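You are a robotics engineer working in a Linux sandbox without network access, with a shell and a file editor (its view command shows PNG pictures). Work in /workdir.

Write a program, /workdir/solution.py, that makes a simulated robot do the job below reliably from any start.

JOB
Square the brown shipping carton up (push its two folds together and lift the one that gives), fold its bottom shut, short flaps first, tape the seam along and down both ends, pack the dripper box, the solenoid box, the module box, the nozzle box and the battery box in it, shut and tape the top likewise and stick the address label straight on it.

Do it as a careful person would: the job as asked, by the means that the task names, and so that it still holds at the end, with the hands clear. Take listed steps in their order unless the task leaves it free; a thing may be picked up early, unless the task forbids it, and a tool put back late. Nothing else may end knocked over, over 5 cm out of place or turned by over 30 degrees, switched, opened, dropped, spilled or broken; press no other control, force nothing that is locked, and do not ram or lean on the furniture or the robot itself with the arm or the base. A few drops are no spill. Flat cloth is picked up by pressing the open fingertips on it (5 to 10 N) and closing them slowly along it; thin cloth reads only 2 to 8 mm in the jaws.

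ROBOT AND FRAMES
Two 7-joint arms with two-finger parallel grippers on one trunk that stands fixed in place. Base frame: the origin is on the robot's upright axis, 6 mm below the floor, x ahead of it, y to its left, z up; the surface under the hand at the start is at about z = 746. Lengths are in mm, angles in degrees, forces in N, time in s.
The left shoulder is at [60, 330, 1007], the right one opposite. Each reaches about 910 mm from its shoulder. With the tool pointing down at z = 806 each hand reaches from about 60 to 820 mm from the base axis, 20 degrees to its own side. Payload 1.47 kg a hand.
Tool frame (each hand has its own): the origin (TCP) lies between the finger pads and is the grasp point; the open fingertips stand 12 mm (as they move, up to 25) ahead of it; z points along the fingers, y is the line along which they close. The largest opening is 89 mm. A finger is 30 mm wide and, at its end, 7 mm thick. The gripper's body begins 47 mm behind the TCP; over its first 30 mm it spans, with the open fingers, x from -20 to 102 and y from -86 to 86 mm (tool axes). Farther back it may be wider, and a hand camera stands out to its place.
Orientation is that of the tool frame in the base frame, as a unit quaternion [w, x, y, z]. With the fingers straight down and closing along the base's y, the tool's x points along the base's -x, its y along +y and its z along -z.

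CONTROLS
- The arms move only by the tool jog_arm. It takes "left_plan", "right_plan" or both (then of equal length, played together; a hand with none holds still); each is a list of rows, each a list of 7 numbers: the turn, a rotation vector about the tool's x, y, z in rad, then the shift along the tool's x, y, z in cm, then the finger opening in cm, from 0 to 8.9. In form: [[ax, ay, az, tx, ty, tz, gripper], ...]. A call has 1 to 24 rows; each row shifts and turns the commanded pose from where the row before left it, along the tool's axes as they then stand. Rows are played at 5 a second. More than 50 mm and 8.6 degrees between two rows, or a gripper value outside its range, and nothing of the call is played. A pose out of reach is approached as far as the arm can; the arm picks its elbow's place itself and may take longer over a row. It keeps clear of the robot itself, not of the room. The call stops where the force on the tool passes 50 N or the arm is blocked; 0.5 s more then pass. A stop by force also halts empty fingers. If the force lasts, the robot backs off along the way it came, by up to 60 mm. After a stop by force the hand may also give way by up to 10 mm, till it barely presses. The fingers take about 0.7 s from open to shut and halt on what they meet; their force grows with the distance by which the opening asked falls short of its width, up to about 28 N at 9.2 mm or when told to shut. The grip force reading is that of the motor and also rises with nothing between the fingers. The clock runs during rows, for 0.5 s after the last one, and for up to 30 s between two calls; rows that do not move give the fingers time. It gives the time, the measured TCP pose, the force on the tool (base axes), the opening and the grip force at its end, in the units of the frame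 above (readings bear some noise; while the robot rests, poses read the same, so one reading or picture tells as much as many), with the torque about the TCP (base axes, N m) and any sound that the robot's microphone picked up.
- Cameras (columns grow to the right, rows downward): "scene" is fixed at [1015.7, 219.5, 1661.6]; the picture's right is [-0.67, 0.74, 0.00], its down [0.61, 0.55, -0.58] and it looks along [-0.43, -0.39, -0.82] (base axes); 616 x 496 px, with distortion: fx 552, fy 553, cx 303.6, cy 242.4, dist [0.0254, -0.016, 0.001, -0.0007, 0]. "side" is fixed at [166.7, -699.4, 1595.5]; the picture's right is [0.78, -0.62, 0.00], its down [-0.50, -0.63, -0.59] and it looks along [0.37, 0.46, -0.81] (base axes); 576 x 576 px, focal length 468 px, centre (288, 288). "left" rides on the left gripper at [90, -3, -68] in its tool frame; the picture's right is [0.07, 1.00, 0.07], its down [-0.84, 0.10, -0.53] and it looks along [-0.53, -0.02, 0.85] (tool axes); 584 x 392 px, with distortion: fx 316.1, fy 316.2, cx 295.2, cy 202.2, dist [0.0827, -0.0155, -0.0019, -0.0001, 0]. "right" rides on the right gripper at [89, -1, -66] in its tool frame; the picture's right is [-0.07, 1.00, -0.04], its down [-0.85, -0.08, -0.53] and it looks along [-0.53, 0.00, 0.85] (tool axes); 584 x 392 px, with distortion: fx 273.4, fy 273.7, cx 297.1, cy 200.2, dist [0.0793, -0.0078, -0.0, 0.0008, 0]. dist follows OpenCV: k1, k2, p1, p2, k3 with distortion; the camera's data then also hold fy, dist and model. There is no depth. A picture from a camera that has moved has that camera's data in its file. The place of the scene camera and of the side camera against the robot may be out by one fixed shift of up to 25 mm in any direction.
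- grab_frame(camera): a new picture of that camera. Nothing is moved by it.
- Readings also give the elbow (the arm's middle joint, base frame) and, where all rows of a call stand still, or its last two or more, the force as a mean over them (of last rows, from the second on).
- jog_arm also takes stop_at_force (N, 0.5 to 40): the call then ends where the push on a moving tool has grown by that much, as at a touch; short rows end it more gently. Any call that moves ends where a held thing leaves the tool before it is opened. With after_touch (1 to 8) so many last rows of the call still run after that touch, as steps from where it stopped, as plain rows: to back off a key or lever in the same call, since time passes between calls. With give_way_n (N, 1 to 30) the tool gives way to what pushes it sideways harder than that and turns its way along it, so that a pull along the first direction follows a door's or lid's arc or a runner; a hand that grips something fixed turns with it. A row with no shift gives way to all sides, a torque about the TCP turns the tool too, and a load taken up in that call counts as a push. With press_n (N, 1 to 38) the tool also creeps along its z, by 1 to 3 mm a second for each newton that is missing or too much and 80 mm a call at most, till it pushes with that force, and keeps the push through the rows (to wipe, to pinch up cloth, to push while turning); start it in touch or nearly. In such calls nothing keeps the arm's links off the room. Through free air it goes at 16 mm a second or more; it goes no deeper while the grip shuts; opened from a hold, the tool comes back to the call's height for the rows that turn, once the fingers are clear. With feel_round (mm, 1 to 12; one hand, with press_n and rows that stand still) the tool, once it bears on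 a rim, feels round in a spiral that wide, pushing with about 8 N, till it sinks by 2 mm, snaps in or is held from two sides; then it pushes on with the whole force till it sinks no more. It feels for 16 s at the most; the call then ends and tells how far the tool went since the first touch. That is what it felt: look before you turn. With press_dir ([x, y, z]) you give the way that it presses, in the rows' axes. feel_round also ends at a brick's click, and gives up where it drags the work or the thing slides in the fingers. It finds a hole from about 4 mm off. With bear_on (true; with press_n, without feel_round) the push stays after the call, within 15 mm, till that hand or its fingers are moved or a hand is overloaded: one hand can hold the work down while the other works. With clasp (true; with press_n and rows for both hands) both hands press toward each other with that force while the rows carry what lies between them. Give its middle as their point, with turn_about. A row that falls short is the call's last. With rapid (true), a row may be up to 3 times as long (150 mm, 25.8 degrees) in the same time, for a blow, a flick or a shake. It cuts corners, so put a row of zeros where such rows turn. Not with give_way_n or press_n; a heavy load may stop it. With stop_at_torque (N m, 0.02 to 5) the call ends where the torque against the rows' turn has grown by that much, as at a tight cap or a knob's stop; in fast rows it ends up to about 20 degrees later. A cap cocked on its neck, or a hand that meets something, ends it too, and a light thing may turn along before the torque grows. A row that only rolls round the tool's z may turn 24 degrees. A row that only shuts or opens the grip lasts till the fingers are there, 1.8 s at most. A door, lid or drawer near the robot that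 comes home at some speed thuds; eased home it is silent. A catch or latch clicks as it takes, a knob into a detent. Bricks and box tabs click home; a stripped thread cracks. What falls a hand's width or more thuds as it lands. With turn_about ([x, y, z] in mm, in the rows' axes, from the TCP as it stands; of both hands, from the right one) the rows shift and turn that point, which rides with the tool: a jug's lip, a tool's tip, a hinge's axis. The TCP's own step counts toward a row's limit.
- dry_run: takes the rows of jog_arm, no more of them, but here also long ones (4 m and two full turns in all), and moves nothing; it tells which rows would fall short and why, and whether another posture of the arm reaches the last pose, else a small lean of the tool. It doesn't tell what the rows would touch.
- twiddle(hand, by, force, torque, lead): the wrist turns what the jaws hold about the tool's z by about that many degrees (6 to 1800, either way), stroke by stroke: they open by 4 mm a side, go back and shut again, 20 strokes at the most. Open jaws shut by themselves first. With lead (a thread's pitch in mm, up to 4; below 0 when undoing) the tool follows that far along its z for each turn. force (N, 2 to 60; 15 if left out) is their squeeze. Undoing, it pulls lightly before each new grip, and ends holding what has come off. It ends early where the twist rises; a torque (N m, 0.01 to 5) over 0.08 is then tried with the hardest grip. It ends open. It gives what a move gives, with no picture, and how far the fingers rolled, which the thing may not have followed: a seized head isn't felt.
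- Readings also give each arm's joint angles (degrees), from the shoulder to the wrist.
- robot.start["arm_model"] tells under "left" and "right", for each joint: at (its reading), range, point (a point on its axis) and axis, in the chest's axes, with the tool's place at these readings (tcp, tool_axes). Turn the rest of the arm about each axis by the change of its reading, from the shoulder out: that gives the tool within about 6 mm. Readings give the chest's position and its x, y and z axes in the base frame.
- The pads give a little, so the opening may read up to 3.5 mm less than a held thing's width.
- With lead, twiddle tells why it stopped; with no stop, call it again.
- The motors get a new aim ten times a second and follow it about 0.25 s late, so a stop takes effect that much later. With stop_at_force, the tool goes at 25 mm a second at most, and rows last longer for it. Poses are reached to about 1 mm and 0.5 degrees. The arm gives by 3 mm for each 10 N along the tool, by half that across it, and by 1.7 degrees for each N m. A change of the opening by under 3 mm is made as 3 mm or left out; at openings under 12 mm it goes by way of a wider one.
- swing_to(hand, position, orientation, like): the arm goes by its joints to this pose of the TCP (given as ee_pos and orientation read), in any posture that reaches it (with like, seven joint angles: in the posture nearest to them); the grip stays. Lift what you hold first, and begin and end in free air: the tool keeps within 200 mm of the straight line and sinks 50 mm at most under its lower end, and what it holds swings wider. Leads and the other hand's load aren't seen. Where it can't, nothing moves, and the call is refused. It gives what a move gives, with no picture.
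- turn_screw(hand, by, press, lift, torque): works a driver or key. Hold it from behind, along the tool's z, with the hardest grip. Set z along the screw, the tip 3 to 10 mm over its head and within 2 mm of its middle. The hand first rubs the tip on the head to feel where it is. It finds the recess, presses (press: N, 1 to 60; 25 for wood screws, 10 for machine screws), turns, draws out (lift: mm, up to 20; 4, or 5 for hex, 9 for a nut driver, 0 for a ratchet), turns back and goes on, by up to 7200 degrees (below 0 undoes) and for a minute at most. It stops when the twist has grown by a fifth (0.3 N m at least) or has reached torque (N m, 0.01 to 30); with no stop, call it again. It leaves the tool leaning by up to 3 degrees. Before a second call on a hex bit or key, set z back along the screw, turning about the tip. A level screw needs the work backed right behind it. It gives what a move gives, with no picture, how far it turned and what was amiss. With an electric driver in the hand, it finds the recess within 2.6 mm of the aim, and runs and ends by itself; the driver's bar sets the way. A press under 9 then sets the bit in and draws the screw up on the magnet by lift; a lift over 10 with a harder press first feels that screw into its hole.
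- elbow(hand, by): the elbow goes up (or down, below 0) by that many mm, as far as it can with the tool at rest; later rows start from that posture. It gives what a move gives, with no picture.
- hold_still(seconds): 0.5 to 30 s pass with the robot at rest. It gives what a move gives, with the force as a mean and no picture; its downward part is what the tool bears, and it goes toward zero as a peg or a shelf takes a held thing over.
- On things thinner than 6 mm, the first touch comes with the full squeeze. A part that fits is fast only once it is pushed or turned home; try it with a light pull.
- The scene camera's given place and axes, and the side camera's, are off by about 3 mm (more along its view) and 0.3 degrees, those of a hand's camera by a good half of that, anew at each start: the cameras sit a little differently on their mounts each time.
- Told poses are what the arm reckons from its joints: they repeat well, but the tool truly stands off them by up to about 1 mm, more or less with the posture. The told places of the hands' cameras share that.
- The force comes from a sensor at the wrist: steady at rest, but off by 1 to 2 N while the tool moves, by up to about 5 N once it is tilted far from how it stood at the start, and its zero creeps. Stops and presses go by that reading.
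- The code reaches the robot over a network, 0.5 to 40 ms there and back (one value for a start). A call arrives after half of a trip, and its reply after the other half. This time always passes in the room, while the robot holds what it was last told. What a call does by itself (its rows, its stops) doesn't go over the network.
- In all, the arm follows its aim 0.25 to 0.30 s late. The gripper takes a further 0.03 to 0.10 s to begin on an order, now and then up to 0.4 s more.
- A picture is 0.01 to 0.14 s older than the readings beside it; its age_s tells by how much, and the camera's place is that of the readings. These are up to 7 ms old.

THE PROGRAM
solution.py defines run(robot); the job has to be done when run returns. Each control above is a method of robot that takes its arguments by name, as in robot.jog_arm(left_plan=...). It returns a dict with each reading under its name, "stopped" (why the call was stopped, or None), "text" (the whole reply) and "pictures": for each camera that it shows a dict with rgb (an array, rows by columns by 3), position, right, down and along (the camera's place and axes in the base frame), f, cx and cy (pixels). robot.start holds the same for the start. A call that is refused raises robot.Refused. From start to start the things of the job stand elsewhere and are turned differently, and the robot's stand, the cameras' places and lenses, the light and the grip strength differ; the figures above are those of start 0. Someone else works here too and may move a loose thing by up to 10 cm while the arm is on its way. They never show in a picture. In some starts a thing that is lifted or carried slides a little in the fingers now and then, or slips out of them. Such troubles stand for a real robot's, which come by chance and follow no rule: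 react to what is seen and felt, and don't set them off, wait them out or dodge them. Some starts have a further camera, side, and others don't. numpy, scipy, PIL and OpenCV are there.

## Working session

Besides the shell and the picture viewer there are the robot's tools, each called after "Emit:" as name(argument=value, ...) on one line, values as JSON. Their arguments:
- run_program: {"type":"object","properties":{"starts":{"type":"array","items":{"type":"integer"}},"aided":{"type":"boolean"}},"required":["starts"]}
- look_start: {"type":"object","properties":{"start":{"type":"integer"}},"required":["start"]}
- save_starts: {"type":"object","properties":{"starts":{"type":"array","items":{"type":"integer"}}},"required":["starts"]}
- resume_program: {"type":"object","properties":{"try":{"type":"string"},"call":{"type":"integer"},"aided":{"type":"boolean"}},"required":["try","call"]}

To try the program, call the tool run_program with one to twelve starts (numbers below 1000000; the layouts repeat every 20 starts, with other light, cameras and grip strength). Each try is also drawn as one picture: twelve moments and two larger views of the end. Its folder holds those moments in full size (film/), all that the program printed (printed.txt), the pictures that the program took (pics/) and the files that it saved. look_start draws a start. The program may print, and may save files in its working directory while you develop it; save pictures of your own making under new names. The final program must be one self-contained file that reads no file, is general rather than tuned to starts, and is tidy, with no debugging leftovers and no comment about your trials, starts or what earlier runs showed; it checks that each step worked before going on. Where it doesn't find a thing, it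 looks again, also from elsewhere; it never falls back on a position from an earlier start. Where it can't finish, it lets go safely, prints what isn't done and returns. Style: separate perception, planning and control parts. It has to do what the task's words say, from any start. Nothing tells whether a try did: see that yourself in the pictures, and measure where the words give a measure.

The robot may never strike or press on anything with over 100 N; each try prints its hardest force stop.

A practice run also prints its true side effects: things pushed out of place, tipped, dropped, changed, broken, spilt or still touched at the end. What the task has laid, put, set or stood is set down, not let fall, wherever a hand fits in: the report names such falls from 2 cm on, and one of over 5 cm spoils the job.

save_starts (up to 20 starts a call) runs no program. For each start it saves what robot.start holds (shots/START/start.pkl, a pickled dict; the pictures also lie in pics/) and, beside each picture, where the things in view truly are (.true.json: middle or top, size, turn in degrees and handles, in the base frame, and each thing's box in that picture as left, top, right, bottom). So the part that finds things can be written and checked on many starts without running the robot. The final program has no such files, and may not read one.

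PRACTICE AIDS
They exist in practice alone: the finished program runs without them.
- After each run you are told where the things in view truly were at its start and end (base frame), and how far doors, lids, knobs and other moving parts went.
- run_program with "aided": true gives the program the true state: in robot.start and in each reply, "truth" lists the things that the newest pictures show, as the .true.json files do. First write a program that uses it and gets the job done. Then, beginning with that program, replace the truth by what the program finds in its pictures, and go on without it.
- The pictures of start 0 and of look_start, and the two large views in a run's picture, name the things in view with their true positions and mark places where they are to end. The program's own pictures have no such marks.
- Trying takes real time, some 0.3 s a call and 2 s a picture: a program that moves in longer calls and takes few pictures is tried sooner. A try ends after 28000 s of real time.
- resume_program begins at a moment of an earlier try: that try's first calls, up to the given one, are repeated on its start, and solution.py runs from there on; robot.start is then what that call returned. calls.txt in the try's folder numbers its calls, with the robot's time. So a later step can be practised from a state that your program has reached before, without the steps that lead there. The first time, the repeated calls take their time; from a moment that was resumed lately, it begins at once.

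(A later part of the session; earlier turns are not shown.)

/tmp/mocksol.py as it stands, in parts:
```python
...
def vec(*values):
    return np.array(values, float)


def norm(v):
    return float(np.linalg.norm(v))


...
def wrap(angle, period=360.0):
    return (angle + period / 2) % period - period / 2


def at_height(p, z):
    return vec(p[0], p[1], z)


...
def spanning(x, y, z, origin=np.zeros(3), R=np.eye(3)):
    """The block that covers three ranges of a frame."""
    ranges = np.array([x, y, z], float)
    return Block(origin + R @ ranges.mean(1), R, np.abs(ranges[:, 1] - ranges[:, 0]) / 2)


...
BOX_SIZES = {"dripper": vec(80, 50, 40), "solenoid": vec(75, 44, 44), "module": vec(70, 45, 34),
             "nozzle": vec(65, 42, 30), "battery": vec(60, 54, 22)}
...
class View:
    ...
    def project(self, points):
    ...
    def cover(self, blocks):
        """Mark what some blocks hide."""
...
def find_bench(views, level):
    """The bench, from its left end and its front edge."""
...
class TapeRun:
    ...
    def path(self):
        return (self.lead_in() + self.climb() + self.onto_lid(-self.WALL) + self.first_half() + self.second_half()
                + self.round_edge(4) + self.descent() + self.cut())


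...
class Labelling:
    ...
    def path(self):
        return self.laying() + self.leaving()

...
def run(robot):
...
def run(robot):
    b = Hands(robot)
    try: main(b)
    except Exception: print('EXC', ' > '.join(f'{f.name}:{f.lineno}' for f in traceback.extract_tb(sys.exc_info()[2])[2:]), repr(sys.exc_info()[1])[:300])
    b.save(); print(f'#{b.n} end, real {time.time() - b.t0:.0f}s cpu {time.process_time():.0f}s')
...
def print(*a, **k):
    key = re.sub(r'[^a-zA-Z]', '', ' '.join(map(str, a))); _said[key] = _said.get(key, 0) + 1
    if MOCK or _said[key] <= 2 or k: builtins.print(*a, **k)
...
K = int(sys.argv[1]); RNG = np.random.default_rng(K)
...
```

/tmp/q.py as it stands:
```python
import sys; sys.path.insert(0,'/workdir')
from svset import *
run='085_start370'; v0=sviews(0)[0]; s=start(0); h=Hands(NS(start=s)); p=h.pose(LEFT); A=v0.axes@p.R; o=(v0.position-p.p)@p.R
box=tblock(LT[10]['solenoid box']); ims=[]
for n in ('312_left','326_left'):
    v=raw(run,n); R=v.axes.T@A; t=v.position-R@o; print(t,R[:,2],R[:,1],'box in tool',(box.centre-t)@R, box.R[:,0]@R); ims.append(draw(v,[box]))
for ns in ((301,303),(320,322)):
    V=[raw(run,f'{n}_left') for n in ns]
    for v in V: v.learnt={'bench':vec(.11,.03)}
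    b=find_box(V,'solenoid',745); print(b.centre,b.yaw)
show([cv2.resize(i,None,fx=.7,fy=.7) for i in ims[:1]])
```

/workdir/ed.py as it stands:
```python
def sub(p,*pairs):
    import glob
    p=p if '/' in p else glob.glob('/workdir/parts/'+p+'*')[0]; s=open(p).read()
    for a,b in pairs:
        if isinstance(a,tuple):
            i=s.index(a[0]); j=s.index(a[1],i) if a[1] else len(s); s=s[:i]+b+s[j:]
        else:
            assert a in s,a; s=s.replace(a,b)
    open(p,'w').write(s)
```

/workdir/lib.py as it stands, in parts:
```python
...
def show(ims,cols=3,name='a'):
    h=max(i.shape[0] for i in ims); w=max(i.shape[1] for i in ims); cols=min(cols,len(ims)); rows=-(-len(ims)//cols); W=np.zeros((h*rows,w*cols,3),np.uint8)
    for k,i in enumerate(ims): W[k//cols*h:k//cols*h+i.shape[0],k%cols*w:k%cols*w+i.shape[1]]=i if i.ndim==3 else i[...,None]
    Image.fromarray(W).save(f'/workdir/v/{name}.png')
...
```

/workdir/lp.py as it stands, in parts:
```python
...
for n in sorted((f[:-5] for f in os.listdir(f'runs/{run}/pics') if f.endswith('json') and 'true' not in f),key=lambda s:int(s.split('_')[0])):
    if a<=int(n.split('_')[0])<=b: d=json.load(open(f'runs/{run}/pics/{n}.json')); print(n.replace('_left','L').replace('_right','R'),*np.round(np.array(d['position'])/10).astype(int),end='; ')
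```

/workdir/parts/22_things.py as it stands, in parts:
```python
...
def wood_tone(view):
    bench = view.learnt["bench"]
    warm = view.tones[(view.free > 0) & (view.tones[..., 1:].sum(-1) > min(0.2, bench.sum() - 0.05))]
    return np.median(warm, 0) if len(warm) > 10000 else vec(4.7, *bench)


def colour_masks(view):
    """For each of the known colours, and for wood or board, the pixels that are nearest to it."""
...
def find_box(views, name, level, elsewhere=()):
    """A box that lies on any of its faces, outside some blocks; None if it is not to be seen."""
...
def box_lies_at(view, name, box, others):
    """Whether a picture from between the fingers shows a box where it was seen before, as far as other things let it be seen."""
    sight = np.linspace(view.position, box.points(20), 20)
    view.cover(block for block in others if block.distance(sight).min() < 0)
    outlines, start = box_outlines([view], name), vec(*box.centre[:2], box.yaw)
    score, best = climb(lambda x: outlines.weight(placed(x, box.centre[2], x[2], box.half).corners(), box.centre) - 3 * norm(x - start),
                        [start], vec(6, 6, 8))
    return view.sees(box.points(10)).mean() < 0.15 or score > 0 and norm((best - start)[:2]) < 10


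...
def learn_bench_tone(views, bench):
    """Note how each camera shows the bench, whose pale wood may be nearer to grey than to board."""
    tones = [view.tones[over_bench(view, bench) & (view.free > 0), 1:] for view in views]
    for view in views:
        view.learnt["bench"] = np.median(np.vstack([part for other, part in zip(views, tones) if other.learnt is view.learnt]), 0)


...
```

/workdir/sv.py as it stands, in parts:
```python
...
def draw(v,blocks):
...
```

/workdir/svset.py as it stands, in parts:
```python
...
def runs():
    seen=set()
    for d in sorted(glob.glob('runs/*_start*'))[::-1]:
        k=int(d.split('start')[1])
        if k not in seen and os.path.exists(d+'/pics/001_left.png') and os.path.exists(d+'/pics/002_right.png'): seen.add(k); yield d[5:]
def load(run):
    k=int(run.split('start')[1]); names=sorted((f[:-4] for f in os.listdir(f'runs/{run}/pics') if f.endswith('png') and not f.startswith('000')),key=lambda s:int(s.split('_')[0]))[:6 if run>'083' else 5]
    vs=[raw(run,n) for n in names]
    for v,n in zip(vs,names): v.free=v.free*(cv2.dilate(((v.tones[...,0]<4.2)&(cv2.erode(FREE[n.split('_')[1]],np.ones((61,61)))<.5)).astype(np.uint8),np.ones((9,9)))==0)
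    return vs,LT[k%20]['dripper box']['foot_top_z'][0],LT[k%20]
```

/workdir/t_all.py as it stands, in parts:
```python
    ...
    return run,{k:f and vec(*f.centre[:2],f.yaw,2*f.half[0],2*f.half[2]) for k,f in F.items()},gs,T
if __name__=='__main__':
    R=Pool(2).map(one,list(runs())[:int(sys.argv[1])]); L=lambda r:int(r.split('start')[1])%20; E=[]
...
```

```bash
cd /workdir && sed -i 's/A=v0.axes@p.R/A=raw(run,"001_left").axes@np.diag([-1.,1,-1])/; /^for ns/,$d' /tmp/q.py && sed -i '2a np.set_printoptions(precision=2)' /tmp/q.py && python3 /tmp/q.py; ls runs/085_start370/pics/*.png | grep -v 000_ | wc -l; grep -c grab_frame runs/085_start370/calls.txt; sed -n 286,312p runs/085_start370/calls.txt | cut -c1-80 | tr '\n' ';'
```

```text
[431.98 123.01 810.37] [-0.    0.01 -1.  ] [ 0.38 -0.92 -0.01] box in tool [  4.16 -12.06  45.45] [-0.01  1.   -0.01]
[428.46 145.69 782.52] [ 0.    0.01 -1.  ] [0.93 0.38 0.  ] box in tool [-10.05  -1.37  17.45] [-1.   -0.   -0.01]
61
61
286 502.9 s jog_arm;287 503.9 s jog_arm;288 504.9 s jog_arm;289 506.3 s jog_arm;290 508.4 s swing_to;291 510.3 s swing_to;292 512.3 s swing_to;293 513.1 s jog_arm;294 522.3 s jog_arm;295 523.4 s jog_arm;296 525.0 s jog_arm;297 526.7 s jog_arm;298 529.0 s jog_arm;299 529.0 s grab_frame;300 532.1 s jog_arm;301 532.9 s jog_arm;302 532.9 s grab_frame;303 534.1 s jog_arm;304 534.1 s grab_frame;305 537.5 s swing_to;306 539.3 s swing_to;307 541.0 s swing_to;308 542.8 s swing_to;309 544.2 s jog_arm;310 545.1 s jog_arm;311 547.7 s jog_arm;312 547.7 s grab_frame;
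```

```bash
cd /workdir && cat > t_pairs.py <<'E'
"""close box fits over recorded runs, against the layout's truth"""
from svset import *
from multiprocessing import Pool
def one(run):
    vs,level,T=load(run); D={}; out=[]
    for v in vs: v.learnt=D.setdefault(round(v.K[0,0],1),{})
    learn_bench_tone(vs,find_bench(vs,level))
    N=sorted((f[:-5] for f in os.listdir(f'runs/{run}/pics') if f.endswith('json') and 'true' not in f and not f.startswith('000')),key=lambda s:int(s.split('_')[0]))[6:]
    J=[json.load(open(f'runs/{run}/pics/{n}.json')) for n in N]; tg=lambda i,r:vec(*J[i]['position'])+r*vec(*J[i]['along']); carton=None
    for i in range(len(N)-1):
        if J[i]['position'][2]>level+450: carton=spanning((-110,110),(-125,125),(0,190),at_height(tg(i,300),level))
        for name in BOX_SIZES:
            t=T[name+' box']
            if norm(tg(i,320)-t['centre'])<25 and norm(tg(i+1,380)-t['centre'])<25:
                V=[raw(run,n) for n in N[i:i+2]]
                for v,n in zip(V,N[i:i+2]): v.learnt=D[round(v.K[0,0],1)]; v.cover([carton] if carton else []); v.free*=v.tones[...,0]>3.7
                b=find_box(V,name,level); out.append((run[9:],N[i],name,b and vec(*(b.centre-t['centre'])[:2],wrap(b.yaw-t['yaw'],180),2*b.half[0]-t['size'][0],2*b.half[2]-t['size'][2])))
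    return out
if __name__=='__main__':
    R=sum(Pool(2).map(one,list(runs())[:int(sys.argv[1])]),[])
    for r in R:
        if r[3] is None or (np.abs(r[3])>6).any(): print(*r)
    print(len(R),*np.percentile([np.abs(r[3]) for r in R if r[3] is not None],(50,90),0))
E
export OMP_NUM_THREADS=1 OPENBLAS_NUM_THREADS=1; time timeout 570 python3 t_pairs.py 60
```

```text
75 384_left module None
17 [1.6 1.4 0.4 0.6 0.3] [3.2 2.8 0.7 0.8 0.5]
real	1m51.474s
user	3m26.338s
sys	0m0.910s
```

```bash
cd /workdir && python3 - <<'E'
s=open('t_pairs.py').read()
s=s.replace("if norm(tg(i,320)-t['centre'])<25 and norm(tg(i+1,380)-t['centre'])<25:","if norm(tg(i,0)-Z*320-t['centre'])<20 and abs(norm(tg(i+1,0)-t['centre'])-380)<20:").replace("at_height(tg(i,300),level)","at_height(tg(i,0)+(45,-45*(1 if 'left' in N[i] else -.3),0),level)")
open('t_pairs.py','w').write(s)
E
export OMP_NUM_THREADS=1 OPENBLAS_NUM_THREADS=1; time timeout 570 python3 t_pairs.py 45
```

```text
335 381_right nozzle [24.2 66.9  4.1 -1.1 -0.6]
327 352_left solenoid [-11.4  -2.6  -9.2   0.1   0.2]
326 332_left dripper None
309 363_right nozzle [ 5.2  6.1 -4.   0.7 -0.3]
83 381_right nozzle [  3.4 -82.    0.4   0.8   0.7]
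82 259_left dripper [ 5.8 46.3  1.7  0.3 -0.4]
93 379_left dripper [-17.6  53.8   1.5  -1.4  -0.2]
111 315_left module [-28.7 -53.1   0.9  -0.8  -0.3]
111 386_left battery [11.6  0.4 -0.4 -6.5 37.3]
78 351_right module [ 17.3 -49.9   2.9   0.9   0.5]
78 404_left battery [-2.6 13.3 13.3 -3.8 -1.1]
76 258_left dripper [27.3 90.1 -2.1 -0.5 -0.3]
198 [1.5 1.4 0.3 0.6 0.3] [3.4 3.2 0.9 1.4 0.7]
real	1m52.557s
user	3m28.244s
sys	0m1.537s
```

```bash
cd /workdir && cat > /tmp/p.py <<'E'
import sys; sys.path.insert(0,'/workdir')
from svset import *
RS={r.split('start')[1]:r for r in runs()}; ims=[]
for k,n,name in (('326','332_left','dripper'),('111','386_left','battery'),('78','404_left','battery')):
    run=RS[k]; vs,level,T=load(run); D={}
    for v in vs: v.learnt=D.setdefault(round(v.K[0,0],1),{})
    learn_bench_tone(vs,find_bench(vs,level))
    N=sorted((f[:-5] for f in os.listdir(f'runs/{run}/pics') if f.endswith('json') and 'true' not in f),key=lambda s:int(s.split('_')[0])); V=[raw(run,x) for x in N[N.index(n):][:2]]
    for v in V: v.learnt=vs[0].learnt
    box=find_box(V,name,level); print(name,box and (box.centre,round(box.yaw),box.half*2),T[name+' box']['centre'])
    for v in V:
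        im=draw(v,[box]); c=tuple(v.project(vec(*T[name+' box']['centre'])).tolist()); m=colour_masks(v); mk=np.dstack([m[name],m['wood'],m['white']]).astype(np.uint8)*200
        ims.append(np.vstack([cv2.getRectSubPix(x,(130,130),c) for x in (im,mk)])); np.set_printoptions(precision=2); print('  ',wood_tone(v),cv2.getRectSubPix(v.tones,(15,15),c).mean((0,1)))
show(ims,12)
E
python3 /tmp/p.py
```

```text
dripper None [491.0, 277.0, 761.0]
   [4.93 0.11 0.3 ] [4.48 0.6  0.2 ]
   [4.97 0.11 0.3 ] [4.61 0.58 0.14]
battery (array([550.21,  27.08, 758.9 ]), 97, array([54. , 48.6, 19.8])) [548.0, 26.0, 759.0]
   [4.53 0.19 0.32] [4.76 0.24 0.73]
   [4.62 0.2  0.32] [4.69 0.25 0.98]
battery (array([405.61, -79.11, 742.18]), 104, array([55.54, 49.98, 20.36])) [409.0, -92.0, 743.0]
   [4.68 0.08 0.26] [4.93 0.12 0.68]
   [4.61 0.08 0.25] [4.69 0.13 0.97]
```

View /workdir/v/a.png

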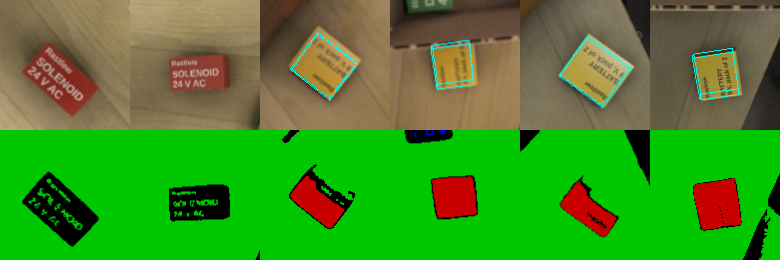

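```bash
cd /workdir && python3 - <<'E'
from ed import sub
sub('22',('''    """A box that lies on any of its faces, outside some blocks; None if it is not to be seen."""''','''    """A box outside some blocks, on any of its faces though more likely on a large one; None if it is not to be seen."""'''),
('''        for order, odds in (((0, 1, 2), 1.0), ((0, 2, 1), 0.93), ((1, 2, 0), 0.93)):
            def box(x):
                half = BOX_SIZES[name][list(order)] * np.clip''','''        for size in BOX_SIZES[name][[[0, 1, 2], [0, 2, 1], [1, 2, 0]]]:
            def box(x):
                half = size * np.clip'''),
('found.append((odds * score / len(seeing), box(best)))','found.append((score / len(seeing) / size[2] ** 0.3, box(best)))'))
E
export OMP_NUM_THREADS=1 OPENBLAS_NUM_THREADS=1; timeout 400 python3 t_all.py 40; timeout 170 ./mk 64 65; cat parts/*.py > solution.py && python3 -m py_compile solution.py && cp solution.py final_v4.py
```

```text
310 0.14 gun None
301 0.09 dripper None
305 0.15 nozzle [15, -4, -72, -27, 28]
98 0.06 label None
79 0.11 battery [3, 10, 14, -7, -2]
62 0.12 dripper [8, 4, 3, 1, 10]
96 0.09 module None
40 [[1.2 1.2 0.5 0.9 0.5]
 [2.7 3.3 1.7 2.3 1.2]]
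2 of 2
```

Emit:
run_program(starts=[336,337,338,339,341,345,390,344])

```text
start 336: the program ran to its end; ended at 874 s after 522 calls; force stops 0; side effects: none; picture: runs/086_start336/film.png
truly, at the start (base frame, mm): brown shipping carton middle [498.0, 73.0, 738.0], turned -96.0 degrees; dripper box middle [722.0, 221.0, 756.0], turned -41.0 degrees; brown shipping carton inside top [459.0, 77.0, 830.0], turned -96.0 degrees; solenoid box middle [326.0, 317.0, 758.0], turned -10.0 degrees; module box middle [300.0, 423.0, 753.0], turned 23.0 degrees; nozzle box middle [335.0, 224.0, 751.0], turned 76.0 degrees; battery box middle [548.0, 241.0, 747.0], turned 17.0 degrees; address label middle [627.0, 381.0, 811.0], turned -47.0 degrees; brown shipping carton back bottom flap middle [389.0, -96.0, 748.0], turned to 0.0 degrees (shut 90.0, open 0.0); brown shipping carton right bottom flap middle [391.0, -117.0, 741.0], turned to -0.0 degrees (shut 90.0, open 0.0); brown shipping carton back wall middle [480.0, -106.0, 748.0], turned to 178.0 degrees (shut 90.0, open 0.0); brown shipping carton front bottom flap middle [408.0, 83.0, 738.0], turned to 0.0 degrees (shut 90.0, open 0.0); brown shipping carton left bottom flap middle [413.0, 102.0, 745.0], turned to 0.0 degrees (shut 90.0, open 0.0); brown shipping carton right wall middle [478.0, -126.0, 741.0], turned to 2.0 degrees (shut 90.0, open 0.0); brown shipping carton left wall middle [500.0, 93.0, 745.0], turned to 2.0 degrees (shut 90.0, open 0.0); label feeder middle [646.0, 399.0, 774.0], turned -47.0 degrees
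truly, at the end (base frame, mm): brown shipping carton middle [526.0, -131.0, 784.0], turned -81.0 degrees; dripper box middle [472.0, -82.0, 763.0], turned 98.0 degrees; brown shipping carton inside top [436.0, -146.0, 744.0], turned -81.0 degrees; solenoid box middle [373.0, -98.0, 765.0], turned 99.0 degrees; module box middle [498.0, -197.0, 760.0], turned 100.0 degrees; nozzle box middle [422.0, -191.0, 758.0], turned 99.0 degrees; battery box middle [428.0, -192.0, 784.0], turned 100.0 degrees; address label middle [392.0, -157.0, 831.0], turned -171.0 degrees; brown shipping carton back top flap middle [390.0, -154.0, 829.0], turned to 90.2 degrees (shut 90.0, open 0.0); brown shipping carton left top flap middle [425.0, -81.0, 825.0], turned to 89.9 degrees (shut 90.0, open 0.0); brown shipping carton front top flap middle [481.0, -139.0, 829.0], turned to 90.2 degrees (shut 90.0, open 0.0); brown shipping carton right top flap middle [446.0, -212.0, 825.0], turned to 89.9 degrees (shut 90.0, open 0.0); brown shipping carton left wall middle [418.0, -36.0, 784.0], turned to 89.7 degrees (shut 90.0, open 0.0); brown shipping carton back wall middle [345.0, -162.0, 784.0], turned to 90.3 degrees (shut 90.0, open 0.0); brown shipping carton left bottom flap middle [425.0, -81.0, 742.0], turned to 89.7 degrees (shut 90.0, open 0.0); brown shipping carton back bottom flap middle [390.0, -154.0, 738.0], turned to 90.0 degrees (shut 90.0, open 0.0)
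truly, parts that move: brown shipping carton back bottom flap turns from 90 (shut) to 0 (open) degrees: 0 at the start, -1.3 to 90.3 on the way, 90 at the end; brown shipping carton right bottom flap turns from 90 (shut) to 0 (open) degrees: -0 at the start, -0.1 to 113 on the way, 89.7 at the end; brown shipping carton back wall turns from 90 (shut) to 0 (open) degrees: 178 at the start, 45 to 178 on the way, 90.3 at the end; brown shipping carton front bottom flap turns from 90 (shut) to 0 (open) degrees: 0 at the start, 0 to 90.3 on the way, 90 at the end; brown shipping carton left bottom flap turns from 90 (shut) to 0 (open) degrees: 0 at the start, 0 to 113.8 on the way, 89.7 at the end; brown shipping carton right wall turns from 90 (shut) to 0 (open) degrees: 2 at the start, 2 to 135 on the way, 89.7 at the end; brown shipping carton left wall turns from 90 (shut) to 0 (open) degrees: 2 at the start, 2 to 135 on the way, 89.7 at the end; brown shipping carton right top flap turns from 90 (shut) to 0 (open) degrees: -0 at the start, -0 to 98.6 on the way, 89.9 at the end
the carton is packed, taped and labelled

start 337: the program ran to its end; ended at 1039 s after 658 calls; force stops 0; side effects: none; picture: runs/086_start337/film.png
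truly, at the start (base frame, mm): brown shipping carton middle [410.0, -217.0, 741.0], turned -103.0 degrees; dripper box middle [539.0, 188.0, 760.0], turned -71.0 degrees; brown shipping carton inside top [371.0, -208.0, 833.0], turned -103.0 degrees; solenoid box middle [340.0, 163.0, 762.0], turned 16.0 degrees; module box middle [361.0, -55.0, 757.0], turned 180.0 degrees; nozzle box middle [294.0, 18.0, 755.0], turned -109.0 degrees; battery box middle [498.0, 56.0, 750.0], turned 124.0 degrees; address label middle [620.0, 25.0, 814.0], turned -97.0 degrees; brown shipping carton left top flap middle [500.0, -218.0, 748.0], turned to 0.0 degrees (shut 90.0, open 0.0); brown shipping carton front top flap middle [499.0, -238.0, 741.0], turned to 0.0 degrees (shut 90.0, open 0.0); brown shipping carton back top flap middle [457.0, -413.0, 751.0], turned to 0.0 degrees (shut 90.0, open 0.0); brown shipping carton left wall middle [415.0, -198.0, 748.0], turned to 2.0 degrees (shut 90.0, open 0.0); brown shipping carton right top flap middle [449.0, -432.0, 744.0], turned to -0.0 degrees (shut 90.0, open 0.0); brown shipping carton back wall middle [369.0, -392.0, 751.0], turned to 178.0 degrees (shut 90.0, open 0.0); leaflet middle [794.0, -368.0, 872.0], turned -97.0 degrees; brown shipping carton right wall middle [364.0, -412.0, 744.0], turned to 2.0 degrees (shut 90.0, open 0.0)
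truly, at the end (base frame, mm): brown shipping carton middle [591.0, -203.0, 787.0], turned -74.0 degrees; dripper box middle [538.0, -153.0, 767.0], turned 106.0 degrees; brown shipping carton inside top [502.0, -228.0, 747.0], turned -74.0 degrees; solenoid box middle [466.0, -170.0, 769.0], turned -71.0 degrees; module box middle [577.0, -272.0, 764.0], turned -73.0 degrees; nozzle box middle [502.0, -285.0, 762.0], turned -75.0 degrees; battery box middle [542.0, -158.0, 798.0], turned -73.0 degrees; address label middle [458.0, -240.0, 834.0], turned -164.0 degrees; brown shipping carton left top flap middle [483.0, -162.0, 829.0], turned to 89.9 degrees (shut 90.0, open 0.0); brown shipping carton back top flap middle [457.0, -236.0, 832.0], turned to 90.2 degrees (shut 90.0, open 0.0); brown shipping carton front top flap middle [547.0, -215.0, 832.0], turned to 90.2 degrees (shut 90.0, open 0.0); brown shipping carton right top flap middle [521.0, -289.0, 829.0], turned to 89.9 degrees (shut 90.0, open 0.0); brown shipping carton left wall middle [471.0, -118.0, 787.0], turned to 91.3 degrees (shut 90.0, open 0.0); brown shipping carton back wall middle [413.0, -249.0, 787.0], turned to 88.7 degrees (shut 90.0, open 0.0); brown shipping carton left bottom flap middle [483.0, -162.0, 745.0], turned to 89.7 degrees (shut 90.0, open 0.0); brown shipping carton back bottom flap middle [457.0, -236.0, 741.0], turned to 90.0 degrees (shut 90.0, open 0.0)
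truly, parts that move: brown shipping carton left top flap turns from 90 (shut) to 0 (open) degrees: 0 at the start, 0 to 98.4 on the way, 89.9 at the end; brown shipping carton front top flap turns from 90 (shut) to 0 (open) degrees: 0 at the start, -2.8 to 90.3 on the way, 90.2 at the end; brown shipping carton back top flap turns from 90 (shut) to 0 (open) degrees: 0 at the start, 0 to 90.3 on the way, 90.2 at the end; brown shipping carton left wall turns from 90 (shut) to 0 (open) degrees: 2 at the start, 2 to 135 on the way, 91.3 at the end; brown shipping carton right top flap turns from 90 (shut) to 0 (open) degrees: -0 at the start, -0.2 to 98.5 on the way, 89.9 at the end; brown shipping carton back wall turns from 90 (shut) to 0 (open) degrees: 178 at the start, 45 to 178 on the way, 88.7 at the end; brown shipping carton right wall turns from 90 (shut) to 0 (open) degrees: 2 at the start, 2 to 135 on the way, 91.3 at the end; brown shipping carton left bottom flap turns from 90 (shut) to 0 (open) degrees: 0 at the start, -0.4 to 113.7 on the way, 89.7 at the end
trying again: the tape does not lie along the seam and down both ends
trying again: the battery does not come to stand where it should
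the carton is packed, taped and labelled

start 338: the program ran to its end; ended at 1109 s after 616 calls; force stops 0; side effects: none; picture: runs/086_start338/film.png
truly, at the start (base frame, mm): brown shipping carton middle [560.0, -305.0, 734.0], turned -108.0 degrees; dripper box middle [434.0, 7.0, 752.0], turned 85.0 degrees; brown shipping carton inside top [523.0, -293.0, 826.0], turned -108.0 degrees; solenoid box middle [522.0, 0.0, 754.0], turned -86.0 degrees; module box middle [542.0, 174.0, 749.0], turned -106.0 degrees; nozzle box middle [539.0, -108.0, 747.0], turned 141.0 degrees; battery box middle [409.0, -92.0, 743.0], turned -88.0 degrees; address label middle [700.0, -69.0, 808.0], turned -112.0 degrees; brown shipping carton back bottom flap middle [419.0, -449.0, 744.0], turned to 0.0 degrees (shut 90.0, open 0.0); brown shipping carton left bottom flap middle [483.0, -259.0, 741.0], turned to 0.0 degrees (shut 90.0, open 0.0); brown shipping carton front bottom flap middle [473.0, -277.0, 734.0], turned to 0.0 degrees (shut 90.0, open 0.0); brown shipping carton right bottom flap middle [417.0, -469.0, 737.0], turned to -0.0 degrees (shut 90.0, open 0.0); brown shipping carton back wall middle [506.0, -476.0, 744.0], turned to 178.0 degrees (shut 90.0, open 0.0); brown shipping carton left wall middle [566.0, -285.0, 741.0], turned to 2.0 degrees (shut 90.0, open 0.0); brown shipping carton right wall middle [500.0, -496.0, 737.0], turned to 2.0 degrees (shut 90.0, open 0.0); brown shipping carton back top flap middle [593.0, -504.0, 744.0], turned to 0.0 degrees (shut 90.0, open 0.0)
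truly, at the end (base frame, mm): brown shipping carton middle [542.0, -259.0, 780.0], turned -80.0 degrees; dripper box middle [496.0, -211.0, 759.0], turned -80.0 degrees; brown shipping carton inside top [452.0, -275.0, 740.0], turned -80.0 degrees; solenoid box middle [423.0, -222.0, 761.0], turned 101.0 degrees; module box middle [516.0, -327.0, 756.0], turned 100.0 degrees; nozzle box middle [437.0, -316.0, 754.0], turned 101.0 degrees; battery box middle [500.0, -215.0, 789.0], turned -79.0 degrees; address label middle [409.0, -283.0, 827.0], turned -171.0 degrees; brown shipping carton left top flap middle [440.0, -210.0, 822.0], turned to 89.9 degrees (shut 90.0, open 0.0); brown shipping carton back top flap middle [406.0, -283.0, 825.0], turned to 90.2 degrees (shut 90.0, open 0.0); brown shipping carton front top flap middle [497.0, -267.0, 825.0], turned to 90.2 degrees (shut 90.0, open 0.0); brown shipping carton right top flap middle [463.0, -340.0, 822.0], turned to 89.9 degrees (shut 90.0, open 0.0); brown shipping carton left wall middle [432.0, -165.0, 780.0], turned to 89.9 degrees (shut 90.0, open 0.0); brown shipping carton back wall middle [361.0, -291.0, 780.0], turned to 90.1 degrees (shut 90.0, open 0.0); brown shipping carton left bottom flap middle [440.0, -210.0, 738.0], turned to 89.7 degrees (shut 90.0, open 0.0); brown shipping carton back bottom flap middle [406.0, -283.0, 734.0], turned to 90.0 degrees (shut 90.0, open 0.0)
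truly, parts that move: brown shipping carton back bottom flap turns from 90 (shut) to 0 (open) degrees: 0 at the start, -1.3 to 90.3 on the way, 90 at the end; brown shipping carton left bottom flap turns from 90 (shut) to 0 (open) degrees: 0 at the start, 0 to 114 on the way, 89.7 at the end; brown shipping carton front bottom flap turns from 90 (shut) to 0 (open) degrees: 0 at the start, 0 to 90.3 on the way, 90 at the end; brown shipping carton right bottom flap turns from 90 (shut) to 0 (open) degrees: -0 at the start, -0.7 to 116.3 on the way, 89.7 at the end; brown shipping carton back wall turns from 90 (shut) to 0 (open) degrees: 178 at the start, 45 to 178 on the way, 90.1 at the end; brown shipping carton left wall turns from 90 (shut) to 0 (open) degrees: 2 at the start, 2 to 135 on the way, 89.9 at the end; brown shipping carton right wall turns from 90 (shut) to 0 (open) degrees: 2 at the start, 2 to 135 on the way, 89.9 at the end; brown shipping carton back top flap turns from 90 (shut) to 0 (open) degrees: 0 at the start, -0.1 to 90.3 on the way, 90.2 at the end
trying again: the battery has slipped out of the fingers
the carton is packed, taped and labelled

start 339: the program ran to its end; ended at 928 s after 555 calls; force stops 0; side effects: none; picture: runs/086_start339/film.png
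truly, at the start (base frame, mm): brown shipping carton middle [513.0, -2.0, 739.0], turned -57.0 degrees; dripper box middle [422.0, 333.0, 757.0], turned -93.0 degrees; brown shipping carton inside top [480.0, -24.0, 831.0], turned -57.0 degrees; solenoid box middle [538.0, 337.0, 759.0], turned -45.0 degrees; module box middle [296.0, 354.0, 754.0], turned -122.0 degrees; nozzle box middle [410.0, 243.0, 752.0], turned 85.0 degrees; battery box middle [334.0, 189.0, 748.0], turned -95.0 degrees; address label middle [659.0, 276.0, 812.0], turned -105.0 degrees; brown shipping carton left bottom flap middle [429.0, -34.0, 746.0], turned to 0.0 degrees (shut 90.0, open 0.0); brown shipping carton front bottom flap middle [437.0, -53.0, 739.0], turned to 0.0 degrees (shut 90.0, open 0.0); brown shipping carton left wall middle [502.0, 15.0, 746.0], turned to 2.0 degrees (shut 90.0, open 0.0); label feeder middle [684.0, 270.0, 775.0], turned -105.0 degrees; brown shipping carton back bottom flap middle [536.0, -203.0, 749.0], turned to 0.0 degrees (shut 90.0, open 0.0); brown shipping carton right bottom flap middle [551.0, -217.0, 742.0], turned to -0.0 degrees (shut 90.0, open 0.0); brown shipping carton back wall middle [612.0, -152.0, 749.0], turned to 178.0 degrees (shut 90.0, open 0.0); brown shipping carton left top flap middle [575.0, 63.0, 746.0], turned to 0.0 degrees (shut 90.0, open 0.0)
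truly, at the end (base frame, mm): brown shipping carton middle [543.0, -159.0, 784.0], turned -84.0 degrees; dripper box middle [501.0, -102.0, 765.0], turned 96.0 degrees; brown shipping carton inside top [452.0, -168.0, 745.0], turned -84.0 degrees; solenoid box middle [428.0, -107.0, 767.0], turned 99.0 degrees; module box middle [507.0, -222.0, 762.0], turned -82.0 degrees; nozzle box middle [438.0, -187.0, 759.0], turned 95.0 degrees; battery box middle [437.0, -182.0, 785.0], turned -84.0 degrees; address label middle [409.0, -172.0, 832.0], turned -175.0 degrees; brown shipping carton back top flap middle [406.0, -170.0, 830.0], turned to 90.2 degrees (shut 90.0, open 0.0); brown shipping carton left top flap middle [445.0, -101.0, 826.0], turned to 89.9 degrees (shut 90.0, open 0.0); brown shipping carton front top flap middle [498.0, -163.0, 830.0], turned to 90.2 degrees (shut 90.0, open 0.0); brown shipping carton right top flap middle [459.0, -232.0, 826.0], turned to 89.9 degrees (shut 90.0, open 0.0); brown shipping carton left wall middle [441.0, -55.0, 784.0], turned to 90.6 degrees (shut 90.0, open 0.0); brown shipping carton back wall middle [360.0, -175.0, 784.0], turned to 89.4 degrees (shut 90.0, open 0.0); brown shipping carton left bottom flap middle [445.0, -101.0, 743.0], turned to 89.7 degrees (shut 90.0, open 0.0); brown shipping carton back bottom flap middle [406.0, -170.0, 739.0], turned to 90.0 degrees (shut 90.0, open 0.0)
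truly, parts that move: brown shipping carton left bottom flap turns from 90 (shut) to 0 (open) degrees: 0 at the start, 0 to 113.4 on the way, 89.7 at the end; brown shipping carton front bottom flap turns from 90 (shut) to 0 (open) degrees: 0 at the start, 0 to 90.3 on the way, 90 at the end; brown shipping carton left wall turns from 90 (shut) to 0 (open) degrees: 2 at the start, 2 to 135 on the way, 90.6 at the end; brown shipping carton back bottom flap turns from 90 (shut) to 0 (open) degrees: 0 at the start, -0.7 to 90.3 on the way, 90 at the end; brown shipping carton right bottom flap turns from 90 (shut) to 0 (open) degrees: -0 at the start, -0.7 to 116.5 on the way, 89.7 at the end; brown shipping carton back wall turns from 90 (shut) to 0 (open) degrees: 178 at the start, 45 to 178 on the way, 89.4 at the end; brown shipping carton left top flap turns from 90 (shut) to 0 (open) degrees: 0 at the start, 0 to 96 on the way, 89.9 at the end; brown shipping carton back top flap turns from 90 (shut) to 0 (open) degrees: 0 at the start, -0.3 to 90.3 on the way, 90.2 at the end
trying again: the battery has slipped out of the fingers
the carton is packed, taped and labelled

start 341: the program ran to its end; ended at 929 s after 540 calls; force stops 0; side effects: none; picture: runs/086_start341/film.png
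truly, at the start (base frame, mm): brown shipping carton middle [401.0, -197.0, 737.0], turned -103.0 degrees; dripper box middle [300.0, -7.0, 754.0], turned 99.0 degrees; brown shipping carton inside top [362.0, -188.0, 829.0], turned -103.0 degrees; solenoid box middle [373.0, -3.0, 756.0], turned 80.0 degrees; module box middle [399.0, 205.0, 751.0], turned 153.0 degrees; nozzle box middle [310.0, 227.0, 749.0], turned -1.0 degrees; battery box middle [580.0, -64.0, 746.0], turned 138.0 degrees; address label middle [575.0, 93.0, 810.0], turned -90.0 degrees; label feeder middle [601.0, 93.0, 773.0], turned -90.0 degrees; brown shipping carton back wall middle [361.0, -372.0, 747.0], turned to 178.0 degrees (shut 90.0, open 0.0); brown shipping carton left wall middle [406.0, -177.0, 744.0], turned to 2.0 degrees (shut 90.0, open 0.0); brown shipping carton back bottom flap middle [272.0, -351.0, 747.0], turned to 0.0 degrees (shut 90.0, open 0.0); brown shipping carton right wall middle [356.0, -392.0, 740.0], turned to 2.0 degrees (shut 90.0, open 0.0); brown shipping carton back top flap middle [450.0, -392.0, 747.0], turned to 0.0 degrees (shut 90.0, open 0.0); brown shipping carton left bottom flap middle [320.0, -157.0, 744.0], turned to 0.0 degrees (shut 90.0, open 0.0); brown shipping carton front bottom flap middle [312.0, -176.0, 737.0], turned to 0.0 degrees (shut 90.0, open 0.0)
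truly, at the end (base frame, mm): brown shipping carton middle [543.0, -244.0, 782.0], turned -82.0 degrees; dripper box middle [499.0, -195.0, 761.0], turned -81.0 degrees; brown shipping carton inside top [452.0, -258.0, 743.0], turned -82.0 degrees; solenoid box middle [424.0, -211.0, 763.0], turned -81.0 degrees; module box middle [420.0, -321.0, 758.0], turned 98.0 degrees; nozzle box middle [498.0, -303.0, 757.0], turned -82.0 degrees; battery box middle [507.0, -198.0, 791.0], turned -81.0 degrees; address label middle [412.0, -264.0, 830.0], turned -171.0 degrees; brown shipping carton left top flap middle [443.0, -194.0, 824.0], turned to 89.9 degrees (shut 90.0, open 0.0); brown shipping carton back top flap middle [407.0, -268.0, 828.0], turned to 90.2 degrees (shut 90.0, open 0.0); brown shipping carton front top flap middle [497.0, -251.0, 828.0], turned to 90.2 degrees (shut 90.0, open 0.0); brown shipping carton right top flap middle [461.0, -325.0, 824.0], turned to 89.9 degrees (shut 90.0, open 0.0); brown shipping carton left wall middle [435.0, -149.0, 782.0], turned to 89.0 degrees (shut 90.0, open 0.0); brown shipping carton back wall middle [361.0, -274.0, 782.0], turned to 91.0 degrees (shut 90.0, open 0.0); brown shipping carton left bottom flap middle [443.0, -194.0, 741.0], turned to 89.7 degrees (shut 90.0, open 0.0); brown shipping carton back bottom flap middle [407.0, -268.0, 737.0], turned to 90.0 degrees (shut 90.0, open 0.0)
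truly, parts that move: brown shipping carton back wall turns from 90 (shut) to 0 (open) degrees: 178 at the start, 45 to 178 on the way, 91 at the end; brown shipping carton left wall turns from 90 (shut) to 0 (open) degrees: 2 at the start, 2 to 135 on the way, 89 at the end; brown shipping carton back bottom flap turns from 90 (shut) to 0 (open) degrees: 0 at the start, 0 to 90.3 on the way, 90 at the end; brown shipping carton right wall turns from 90 (shut) to 0 (open) degrees: 2 at the start, 2 to 135 on the way, 89 at the end; brown shipping carton back top flap turns from 90 (shut) to 0 (open) degrees: 0 at the start, 0 to 90.3 on the way, 90.2 at the end; brown shipping carton left bottom flap turns from 90 (shut) to 0 (open) degrees: 0 at the start, -0.1 to 118.9 on the way, 89.7 at the end; brown shipping carton front bottom flap turns from 90 (shut) to 0 (open) degrees: 0 at the start, 0 to 90.3 on the way, 90 at the end; brown shipping carton left top flap turns from 90 (shut) to 0 (open) degrees: 0 at the start, -0.1 to 100.1 on the way, 89.9 at the end
the carton is packed, taped and labelled

start 345: the program ran to its end; ended at 881 s after 528 calls; force stops 0; side effects: none; picture: runs/086_start345/film.png
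truly, at the start (base frame, mm): brown shipping carton middle [517.0, -98.0, 732.0], turned -99.0 degrees; dripper box middle [347.0, 263.0, 750.0], turned 35.0 degrees; brown shipping carton inside top [478.0, -92.0, 824.0], turned -99.0 degrees; solenoid box middle [455.0, 98.0, 752.0], turned -31.0 degrees; module box middle [568.0, 205.0, 747.0], turned 33.0 degrees; nozzle box middle [321.0, 79.0, 745.0], turned -41.0 degrees; battery box middle [331.0, -18.0, 741.0], turned -171.0 degrees; address label middle [648.0, 110.0, 806.0], turned -90.0 degrees; label feeder middle [674.0, 110.0, 768.0], turned -90.0 degrees; brown shipping carton back bottom flap middle [399.0, -262.0, 742.0], turned to 0.0 degrees (shut 90.0, open 0.0); brown shipping carton back wall middle [490.0, -276.0, 742.0], turned to 178.0 degrees (shut 90.0, open 0.0); brown shipping carton right bottom flap middle [400.0, -282.0, 735.0], turned to -0.0 degrees (shut 90.0, open 0.0); brown shipping carton right wall middle [486.0, -296.0, 735.0], turned to 2.0 degrees (shut 90.0, open 0.0); brown shipping carton left bottom flap middle [433.0, -65.0, 739.0], turned to 0.0 degrees (shut 90.0, open 0.0); brown shipping carton front bottom flap middle [427.0, -84.0, 732.0], turned to 0.0 degrees (shut 90.0, open 0.0); brown shipping carton left wall middle [520.0, -78.0, 739.0], turned to 2.0 degrees (shut 90.0, open 0.0)
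truly, at the end (base frame, mm): brown shipping carton middle [544.0, -183.0, 778.0], turned -89.0 degrees; dripper box middle [508.0, -121.0, 757.0], turned -88.0 degrees; brown shipping carton inside top [453.0, -184.0, 738.0], turned -89.0 degrees; solenoid box middle [429.0, -121.0, 759.0], turned 91.0 degrees; module box middle [413.0, -230.0, 754.0], turned -89.0 degrees; nozzle box middle [492.0, -202.0, 752.0], turned -89.0 degrees; battery box middle [489.0, -192.0, 777.0], turned 92.0 degrees; address label middle [409.0, -183.0, 825.0], turned -179.0 degrees; brown shipping carton back top flap middle [406.0, -183.0, 823.0], turned to 90.2 degrees (shut 90.0, open 0.0); brown shipping carton left top flap middle [451.0, -117.0, 820.0], turned to 89.9 degrees (shut 90.0, open 0.0); brown shipping carton front top flap middle [499.0, -184.0, 823.0], turned to 90.2 degrees (shut 90.0, open 0.0); brown shipping carton right top flap middle [454.0, -250.0, 820.0], turned to 89.9 degrees (shut 90.0, open 0.0); brown shipping carton left wall middle [451.0, -72.0, 778.0], turned to 90.6 degrees (shut 90.0, open 0.0); brown shipping carton back wall middle [361.0, -184.0, 778.0], turned to 89.4 degrees (shut 90.0, open 0.0); brown shipping carton left bottom flap middle [451.0, -117.0, 736.0], turned to 89.7 degrees (shut 90.0, open 0.0); brown shipping carton back bottom flap middle [406.0, -183.0, 732.0], turned to 90.0 degrees (shut 90.0, open 0.0)
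truly, parts that move: brown shipping carton back bottom flap turns from 90 (shut) to 0 (open) degrees: 0 at the start, -1.1 to 90.3 on the way, 90 at the end; brown shipping carton back wall turns from 90 (shut) to 0 (open) degrees: 178 at the start, 45 to 178 on the way, 89.4 at the end; brown shipping carton right bottom flap turns from 90 (shut) to 0 (open) degrees: -0 at the start, -0.1 to 115.8 on the way, 89.7 at the end; brown shipping carton right wall turns from 90 (shut) to 0 (open) degrees: 2 at the start, 2 to 135 on the way, 90.6 at the end; brown shipping carton left bottom flap turns from 90 (shut) to 0 (open) degrees: 0 at the start, 0 to 115.8 on the way, 89.7 at the end; brown shipping carton front bottom flap turns from 90 (shut) to 0 (open) degrees: 0 at the start, 0 to 90.3 on the way, 90 at the end; brown shipping carton left wall turns from 90 (shut) to 0 (open) degrees: 2 at the start, 2 to 135 on the way, 90.6 at the end; brown shipping carton left top flap turns from 90 (shut) to 0 (open) degrees: 0 at the start, 0 to 98.3 on the way, 89.9 at the end
the carton is packed, taped and labelled

start 390: the program ran to its end; ended at 914 s after 541 calls; force stops 0; side effects: none; picture: runs/086_start390/film.png
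truly, at the start (base frame, mm): brown shipping carton middle [565.0, -74.0, 747.0], turned -46.0 degrees; dripper box middle [530.0, 202.0, 764.0], turned -148.0 degrees; brown shipping carton inside top [537.0, -102.0, 838.0], turned -46.0 degrees; solenoid box middle [431.0, 136.0, 765.0], turned -68.0 degrees; module box middle [447.0, 363.0, 761.0], turned -95.0 degrees; nozzle box middle [449.0, 236.0, 759.0], turned -56.0 degrees; battery box middle [602.0, 315.0, 755.0], turned 112.0 degrees; address label middle [686.0, 202.0, 820.0], turned -100.0 degrees; brown shipping carton left bottom flap middle [488.0, -121.0, 754.0], turned to 0.0 degrees (shut 90.0, open 0.0); brown shipping carton front bottom flap middle [499.0, -138.0, 747.0], turned to 0.0 degrees (shut 90.0, open 0.0); brown shipping carton left wall middle [551.0, -60.0, 754.0], turned to 2.0 degrees (shut 90.0, open 0.0); brown shipping carton back bottom flap middle [624.0, -267.0, 757.0], turned to 0.0 degrees (shut 90.0, open 0.0); brown shipping carton left top flap middle [614.0, 1.0, 754.0], turned to 0.0 degrees (shut 90.0, open 0.0); brown shipping carton front top flap middle [631.0, -11.0, 747.0], turned to 0.0 degrees (shut 90.0, open 0.0); brown shipping carton right bottom flap middle [641.0, -279.0, 750.0], turned to -0.0 degrees (shut 90.0, open 0.0); brown shipping carton back wall middle [690.0, -204.0, 757.0], turned to 178.0 degrees (shut 90.0, open 0.0)
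truly, at the end (base frame, mm): brown shipping carton middle [619.0, -113.0, 792.0], turned -84.0 degrees; dripper box middle [574.0, -55.0, 771.0], turned 97.0 degrees; brown shipping carton inside top [527.0, -123.0, 753.0], turned -84.0 degrees; solenoid box middle [501.0, -63.0, 773.0], turned 97.0 degrees; module box middle [587.0, -175.0, 768.0], turned -84.0 degrees; nozzle box middle [525.0, -140.0, 766.0], turned -84.0 degrees; battery box middle [570.0, -59.0, 799.0], turned -84.0 degrees; address label middle [485.0, -124.0, 840.0], turned -175.0 degrees; brown shipping carton back top flap middle [481.0, -123.0, 838.0], turned to 90.2 degrees (shut 90.0, open 0.0); brown shipping carton left top flap middle [519.0, -55.0, 834.0], turned to 89.9 degrees (shut 90.0, open 0.0); brown shipping carton front top flap middle [573.0, -118.0, 838.0], turned to 90.2 degrees (shut 90.0, open 0.0); brown shipping carton right top flap middle [535.0, -186.0, 834.0], turned to 89.9 degrees (shut 90.0, open 0.0); brown shipping carton left wall middle [515.0, -9.0, 792.0], turned to 91.5 degrees (shut 90.0, open 0.0); brown shipping carton back wall middle [435.0, -128.0, 792.0], turned to 88.5 degrees (shut 90.0, open 0.0); brown shipping carton left bottom flap middle [519.0, -55.0, 750.0], turned to 89.7 degrees (shut 90.0, open 0.0); brown shipping carton back bottom flap middle [481.0, -123.0, 747.0], turned to 90.0 degrees (shut 90.0, open 0.0)
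truly, parts that move: brown shipping carton left bottom flap turns from 90 (shut) to 0 (open) degrees: 0 at the start, 0 to 114 on the way, 89.7 at the end; brown shipping carton front bottom flap turns from 90 (shut) to 0 (open) degrees: 0 at the start, 0 to 90.3 on the way, 90 at the end; brown shipping carton left wall turns from 90 (shut) to 0 (open) degrees: 2 at the start, 2 to 135 on the way, 91.5 at the end; brown shipping carton back bottom flap turns from 90 (shut) to 0 (open) degrees: 0 at the start, -0.4 to 90.3 on the way, 90 at the end; brown shipping carton left top flap turns from 90 (shut) to 0 (open) degrees: 0 at the start, 0 to 98.3 on the way, 89.9 at the end; brown shipping carton front top flap turns from 90 (shut) to 0 (open) degrees: 0 at the start, -0.8 to 90.3 on the way, 90.2 at the end; brown shipping carton right bottom flap turns from 90 (shut) to 0 (open) degrees: -0 at the start, -0.1 to 117 on the way, 89.7 at the end; brown shipping carton back wall turns from 90 (shut) to 0 (open) degrees: 178 at the start, 45 to 178 on the way, 88.5 at the end
trying again: the module box is not seen between the fingers
the carton is packed, taped and labelled

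start 344: the program ran to its end; ended at 911 s after 549 calls; force stops 0; side effects: none; picture: runs/086_start344/film.png
truly, at the start (base frame, mm): brown shipping carton middle [393.0, -196.0, 751.0], turned -4.0 degrees; dripper box middle [602.0, 221.0, 769.0], turned 125.0 degrees; brown shipping carton inside top [391.0, -236.0, 842.0], turned -4.0 degrees; solenoid box middle [644.0, 5.0, 772.0], turned 178.0 degrees; module box middle [509.0, 88.0, 766.0], turned -159.0 degrees; nozzle box middle [390.0, 129.0, 764.0], turned -88.0 degrees; battery box middle [464.0, 260.0, 760.0], turned 143.0 degrees; address label middle [725.0, 95.0, 824.0], turned -93.0 degrees; brown shipping carton left wall middle [373.0, -195.0, 758.0], turned to 2.0 degrees (shut 90.0, open 0.0); brown shipping carton left top flap middle [379.0, -108.0, 758.0], turned to 0.0 degrees (shut 90.0, open 0.0); brown shipping carton front top flap middle [399.0, -105.0, 751.0], turned to 0.0 degrees (shut 90.0, open 0.0); brown shipping carton left bottom flap middle [368.0, -282.0, 758.0], turned to 0.0 degrees (shut 90.0, open 0.0); brown shipping carton front bottom flap middle [387.0, -287.0, 751.0], turned to 0.0 degrees (shut 90.0, open 0.0); brown shipping carton back top flap middle [579.0, -117.0, 761.0], turned to 0.0 degrees (shut 90.0, open 0.0); label feeder middle [751.0, 94.0, 786.0], turned -93.0 degrees; brown shipping carton right top flap middle [599.0, -122.0, 754.0], turned to -0.0 degrees (shut 90.0, open 0.0)
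truly, at the end (base frame, mm): brown shipping carton middle [543.0, -159.0, 796.0], turned -84.0 degrees; dripper box middle [491.0, -104.0, 777.0], turned -85.0 degrees; brown shipping carton inside top [452.0, -169.0, 757.0], turned -84.0 degrees; solenoid box middle [513.0, -222.0, 779.0], turned 96.0 degrees; module box middle [435.0, -201.0, 773.0], turned 92.0 degrees; nozzle box middle [413.0, -126.0, 771.0], turned -83.0 degrees; battery box middle [412.0, -116.0, 798.0], turned -84.0 degrees; address label middle [406.0, -171.0, 844.0], turned -174.0 degrees; brown shipping carton back top flap middle [406.0, -170.0, 842.0], turned to 90.2 degrees (shut 90.0, open 0.0); brown shipping carton left top flap middle [444.0, -101.0, 838.0], turned to 89.9 degrees (shut 90.0, open 0.0); brown shipping carton front top flap middle [498.0, -164.0, 842.0], turned to 90.2 degrees (shut 90.0, open 0.0); brown shipping carton right top flap middle [459.0, -233.0, 838.0], turned to 89.9 degrees (shut 90.0, open 0.0); brown shipping carton left wall middle [440.0, -56.0, 796.0], turned to 91.0 degrees (shut 90.0, open 0.0); brown shipping carton back wall middle [360.0, -175.0, 796.0], turned to 89.0 degrees (shut 90.0, open 0.0); brown shipping carton left bottom flap middle [444.0, -101.0, 754.0], turned to 89.7 degrees (shut 90.0, open 0.0); brown shipping carton back bottom flap middle [406.0, -170.0, 751.0], turned to 90.0 degrees (shut 90.0, open 0.0)
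truly, parts that move: brown shipping carton left wall turns from 90 (shut) to 0 (open) degrees: 2 at the start, 2 to 135 on the way, 91 at the end; brown shipping carton left top flap turns from 90 (shut) to 0 (open) degrees: 0 at the start, 0 to 99.3 on the way, 89.9 at the end; brown shipping carton front top flap turns from 90 (shut) to 0 (open) degrees: 0 at the start, -1.4 to 90.3 on the way, 90.2 at the end; brown shipping carton left bottom flap turns from 90 (shut) to 0 (open) degrees: 0 at the start, 0 to 115.3 on the way, 89.7 at the end; brown shipping carton front bottom flap turns from 90 (shut) to 0 (open) degrees: 0 at the start, 0 to 90.3 on the way, 90 at the end; brown shipping carton back top flap turns from 90 (shut) to 0 (open) degrees: 0 at the start, 0 to 90.3 on the way, 90.2 at the end; brown shipping carton right top flap turns from 90 (shut) to 0 (open) degrees: -0 at the start, -0 to 99.1 on the way, 89.9 at the end; brown shipping carton back wall turns from 90 (shut) to 0 (open) degrees: 178 at the start, 45 to 178 on the way, 89 at the end
the carton is packed, taped and labelled
```

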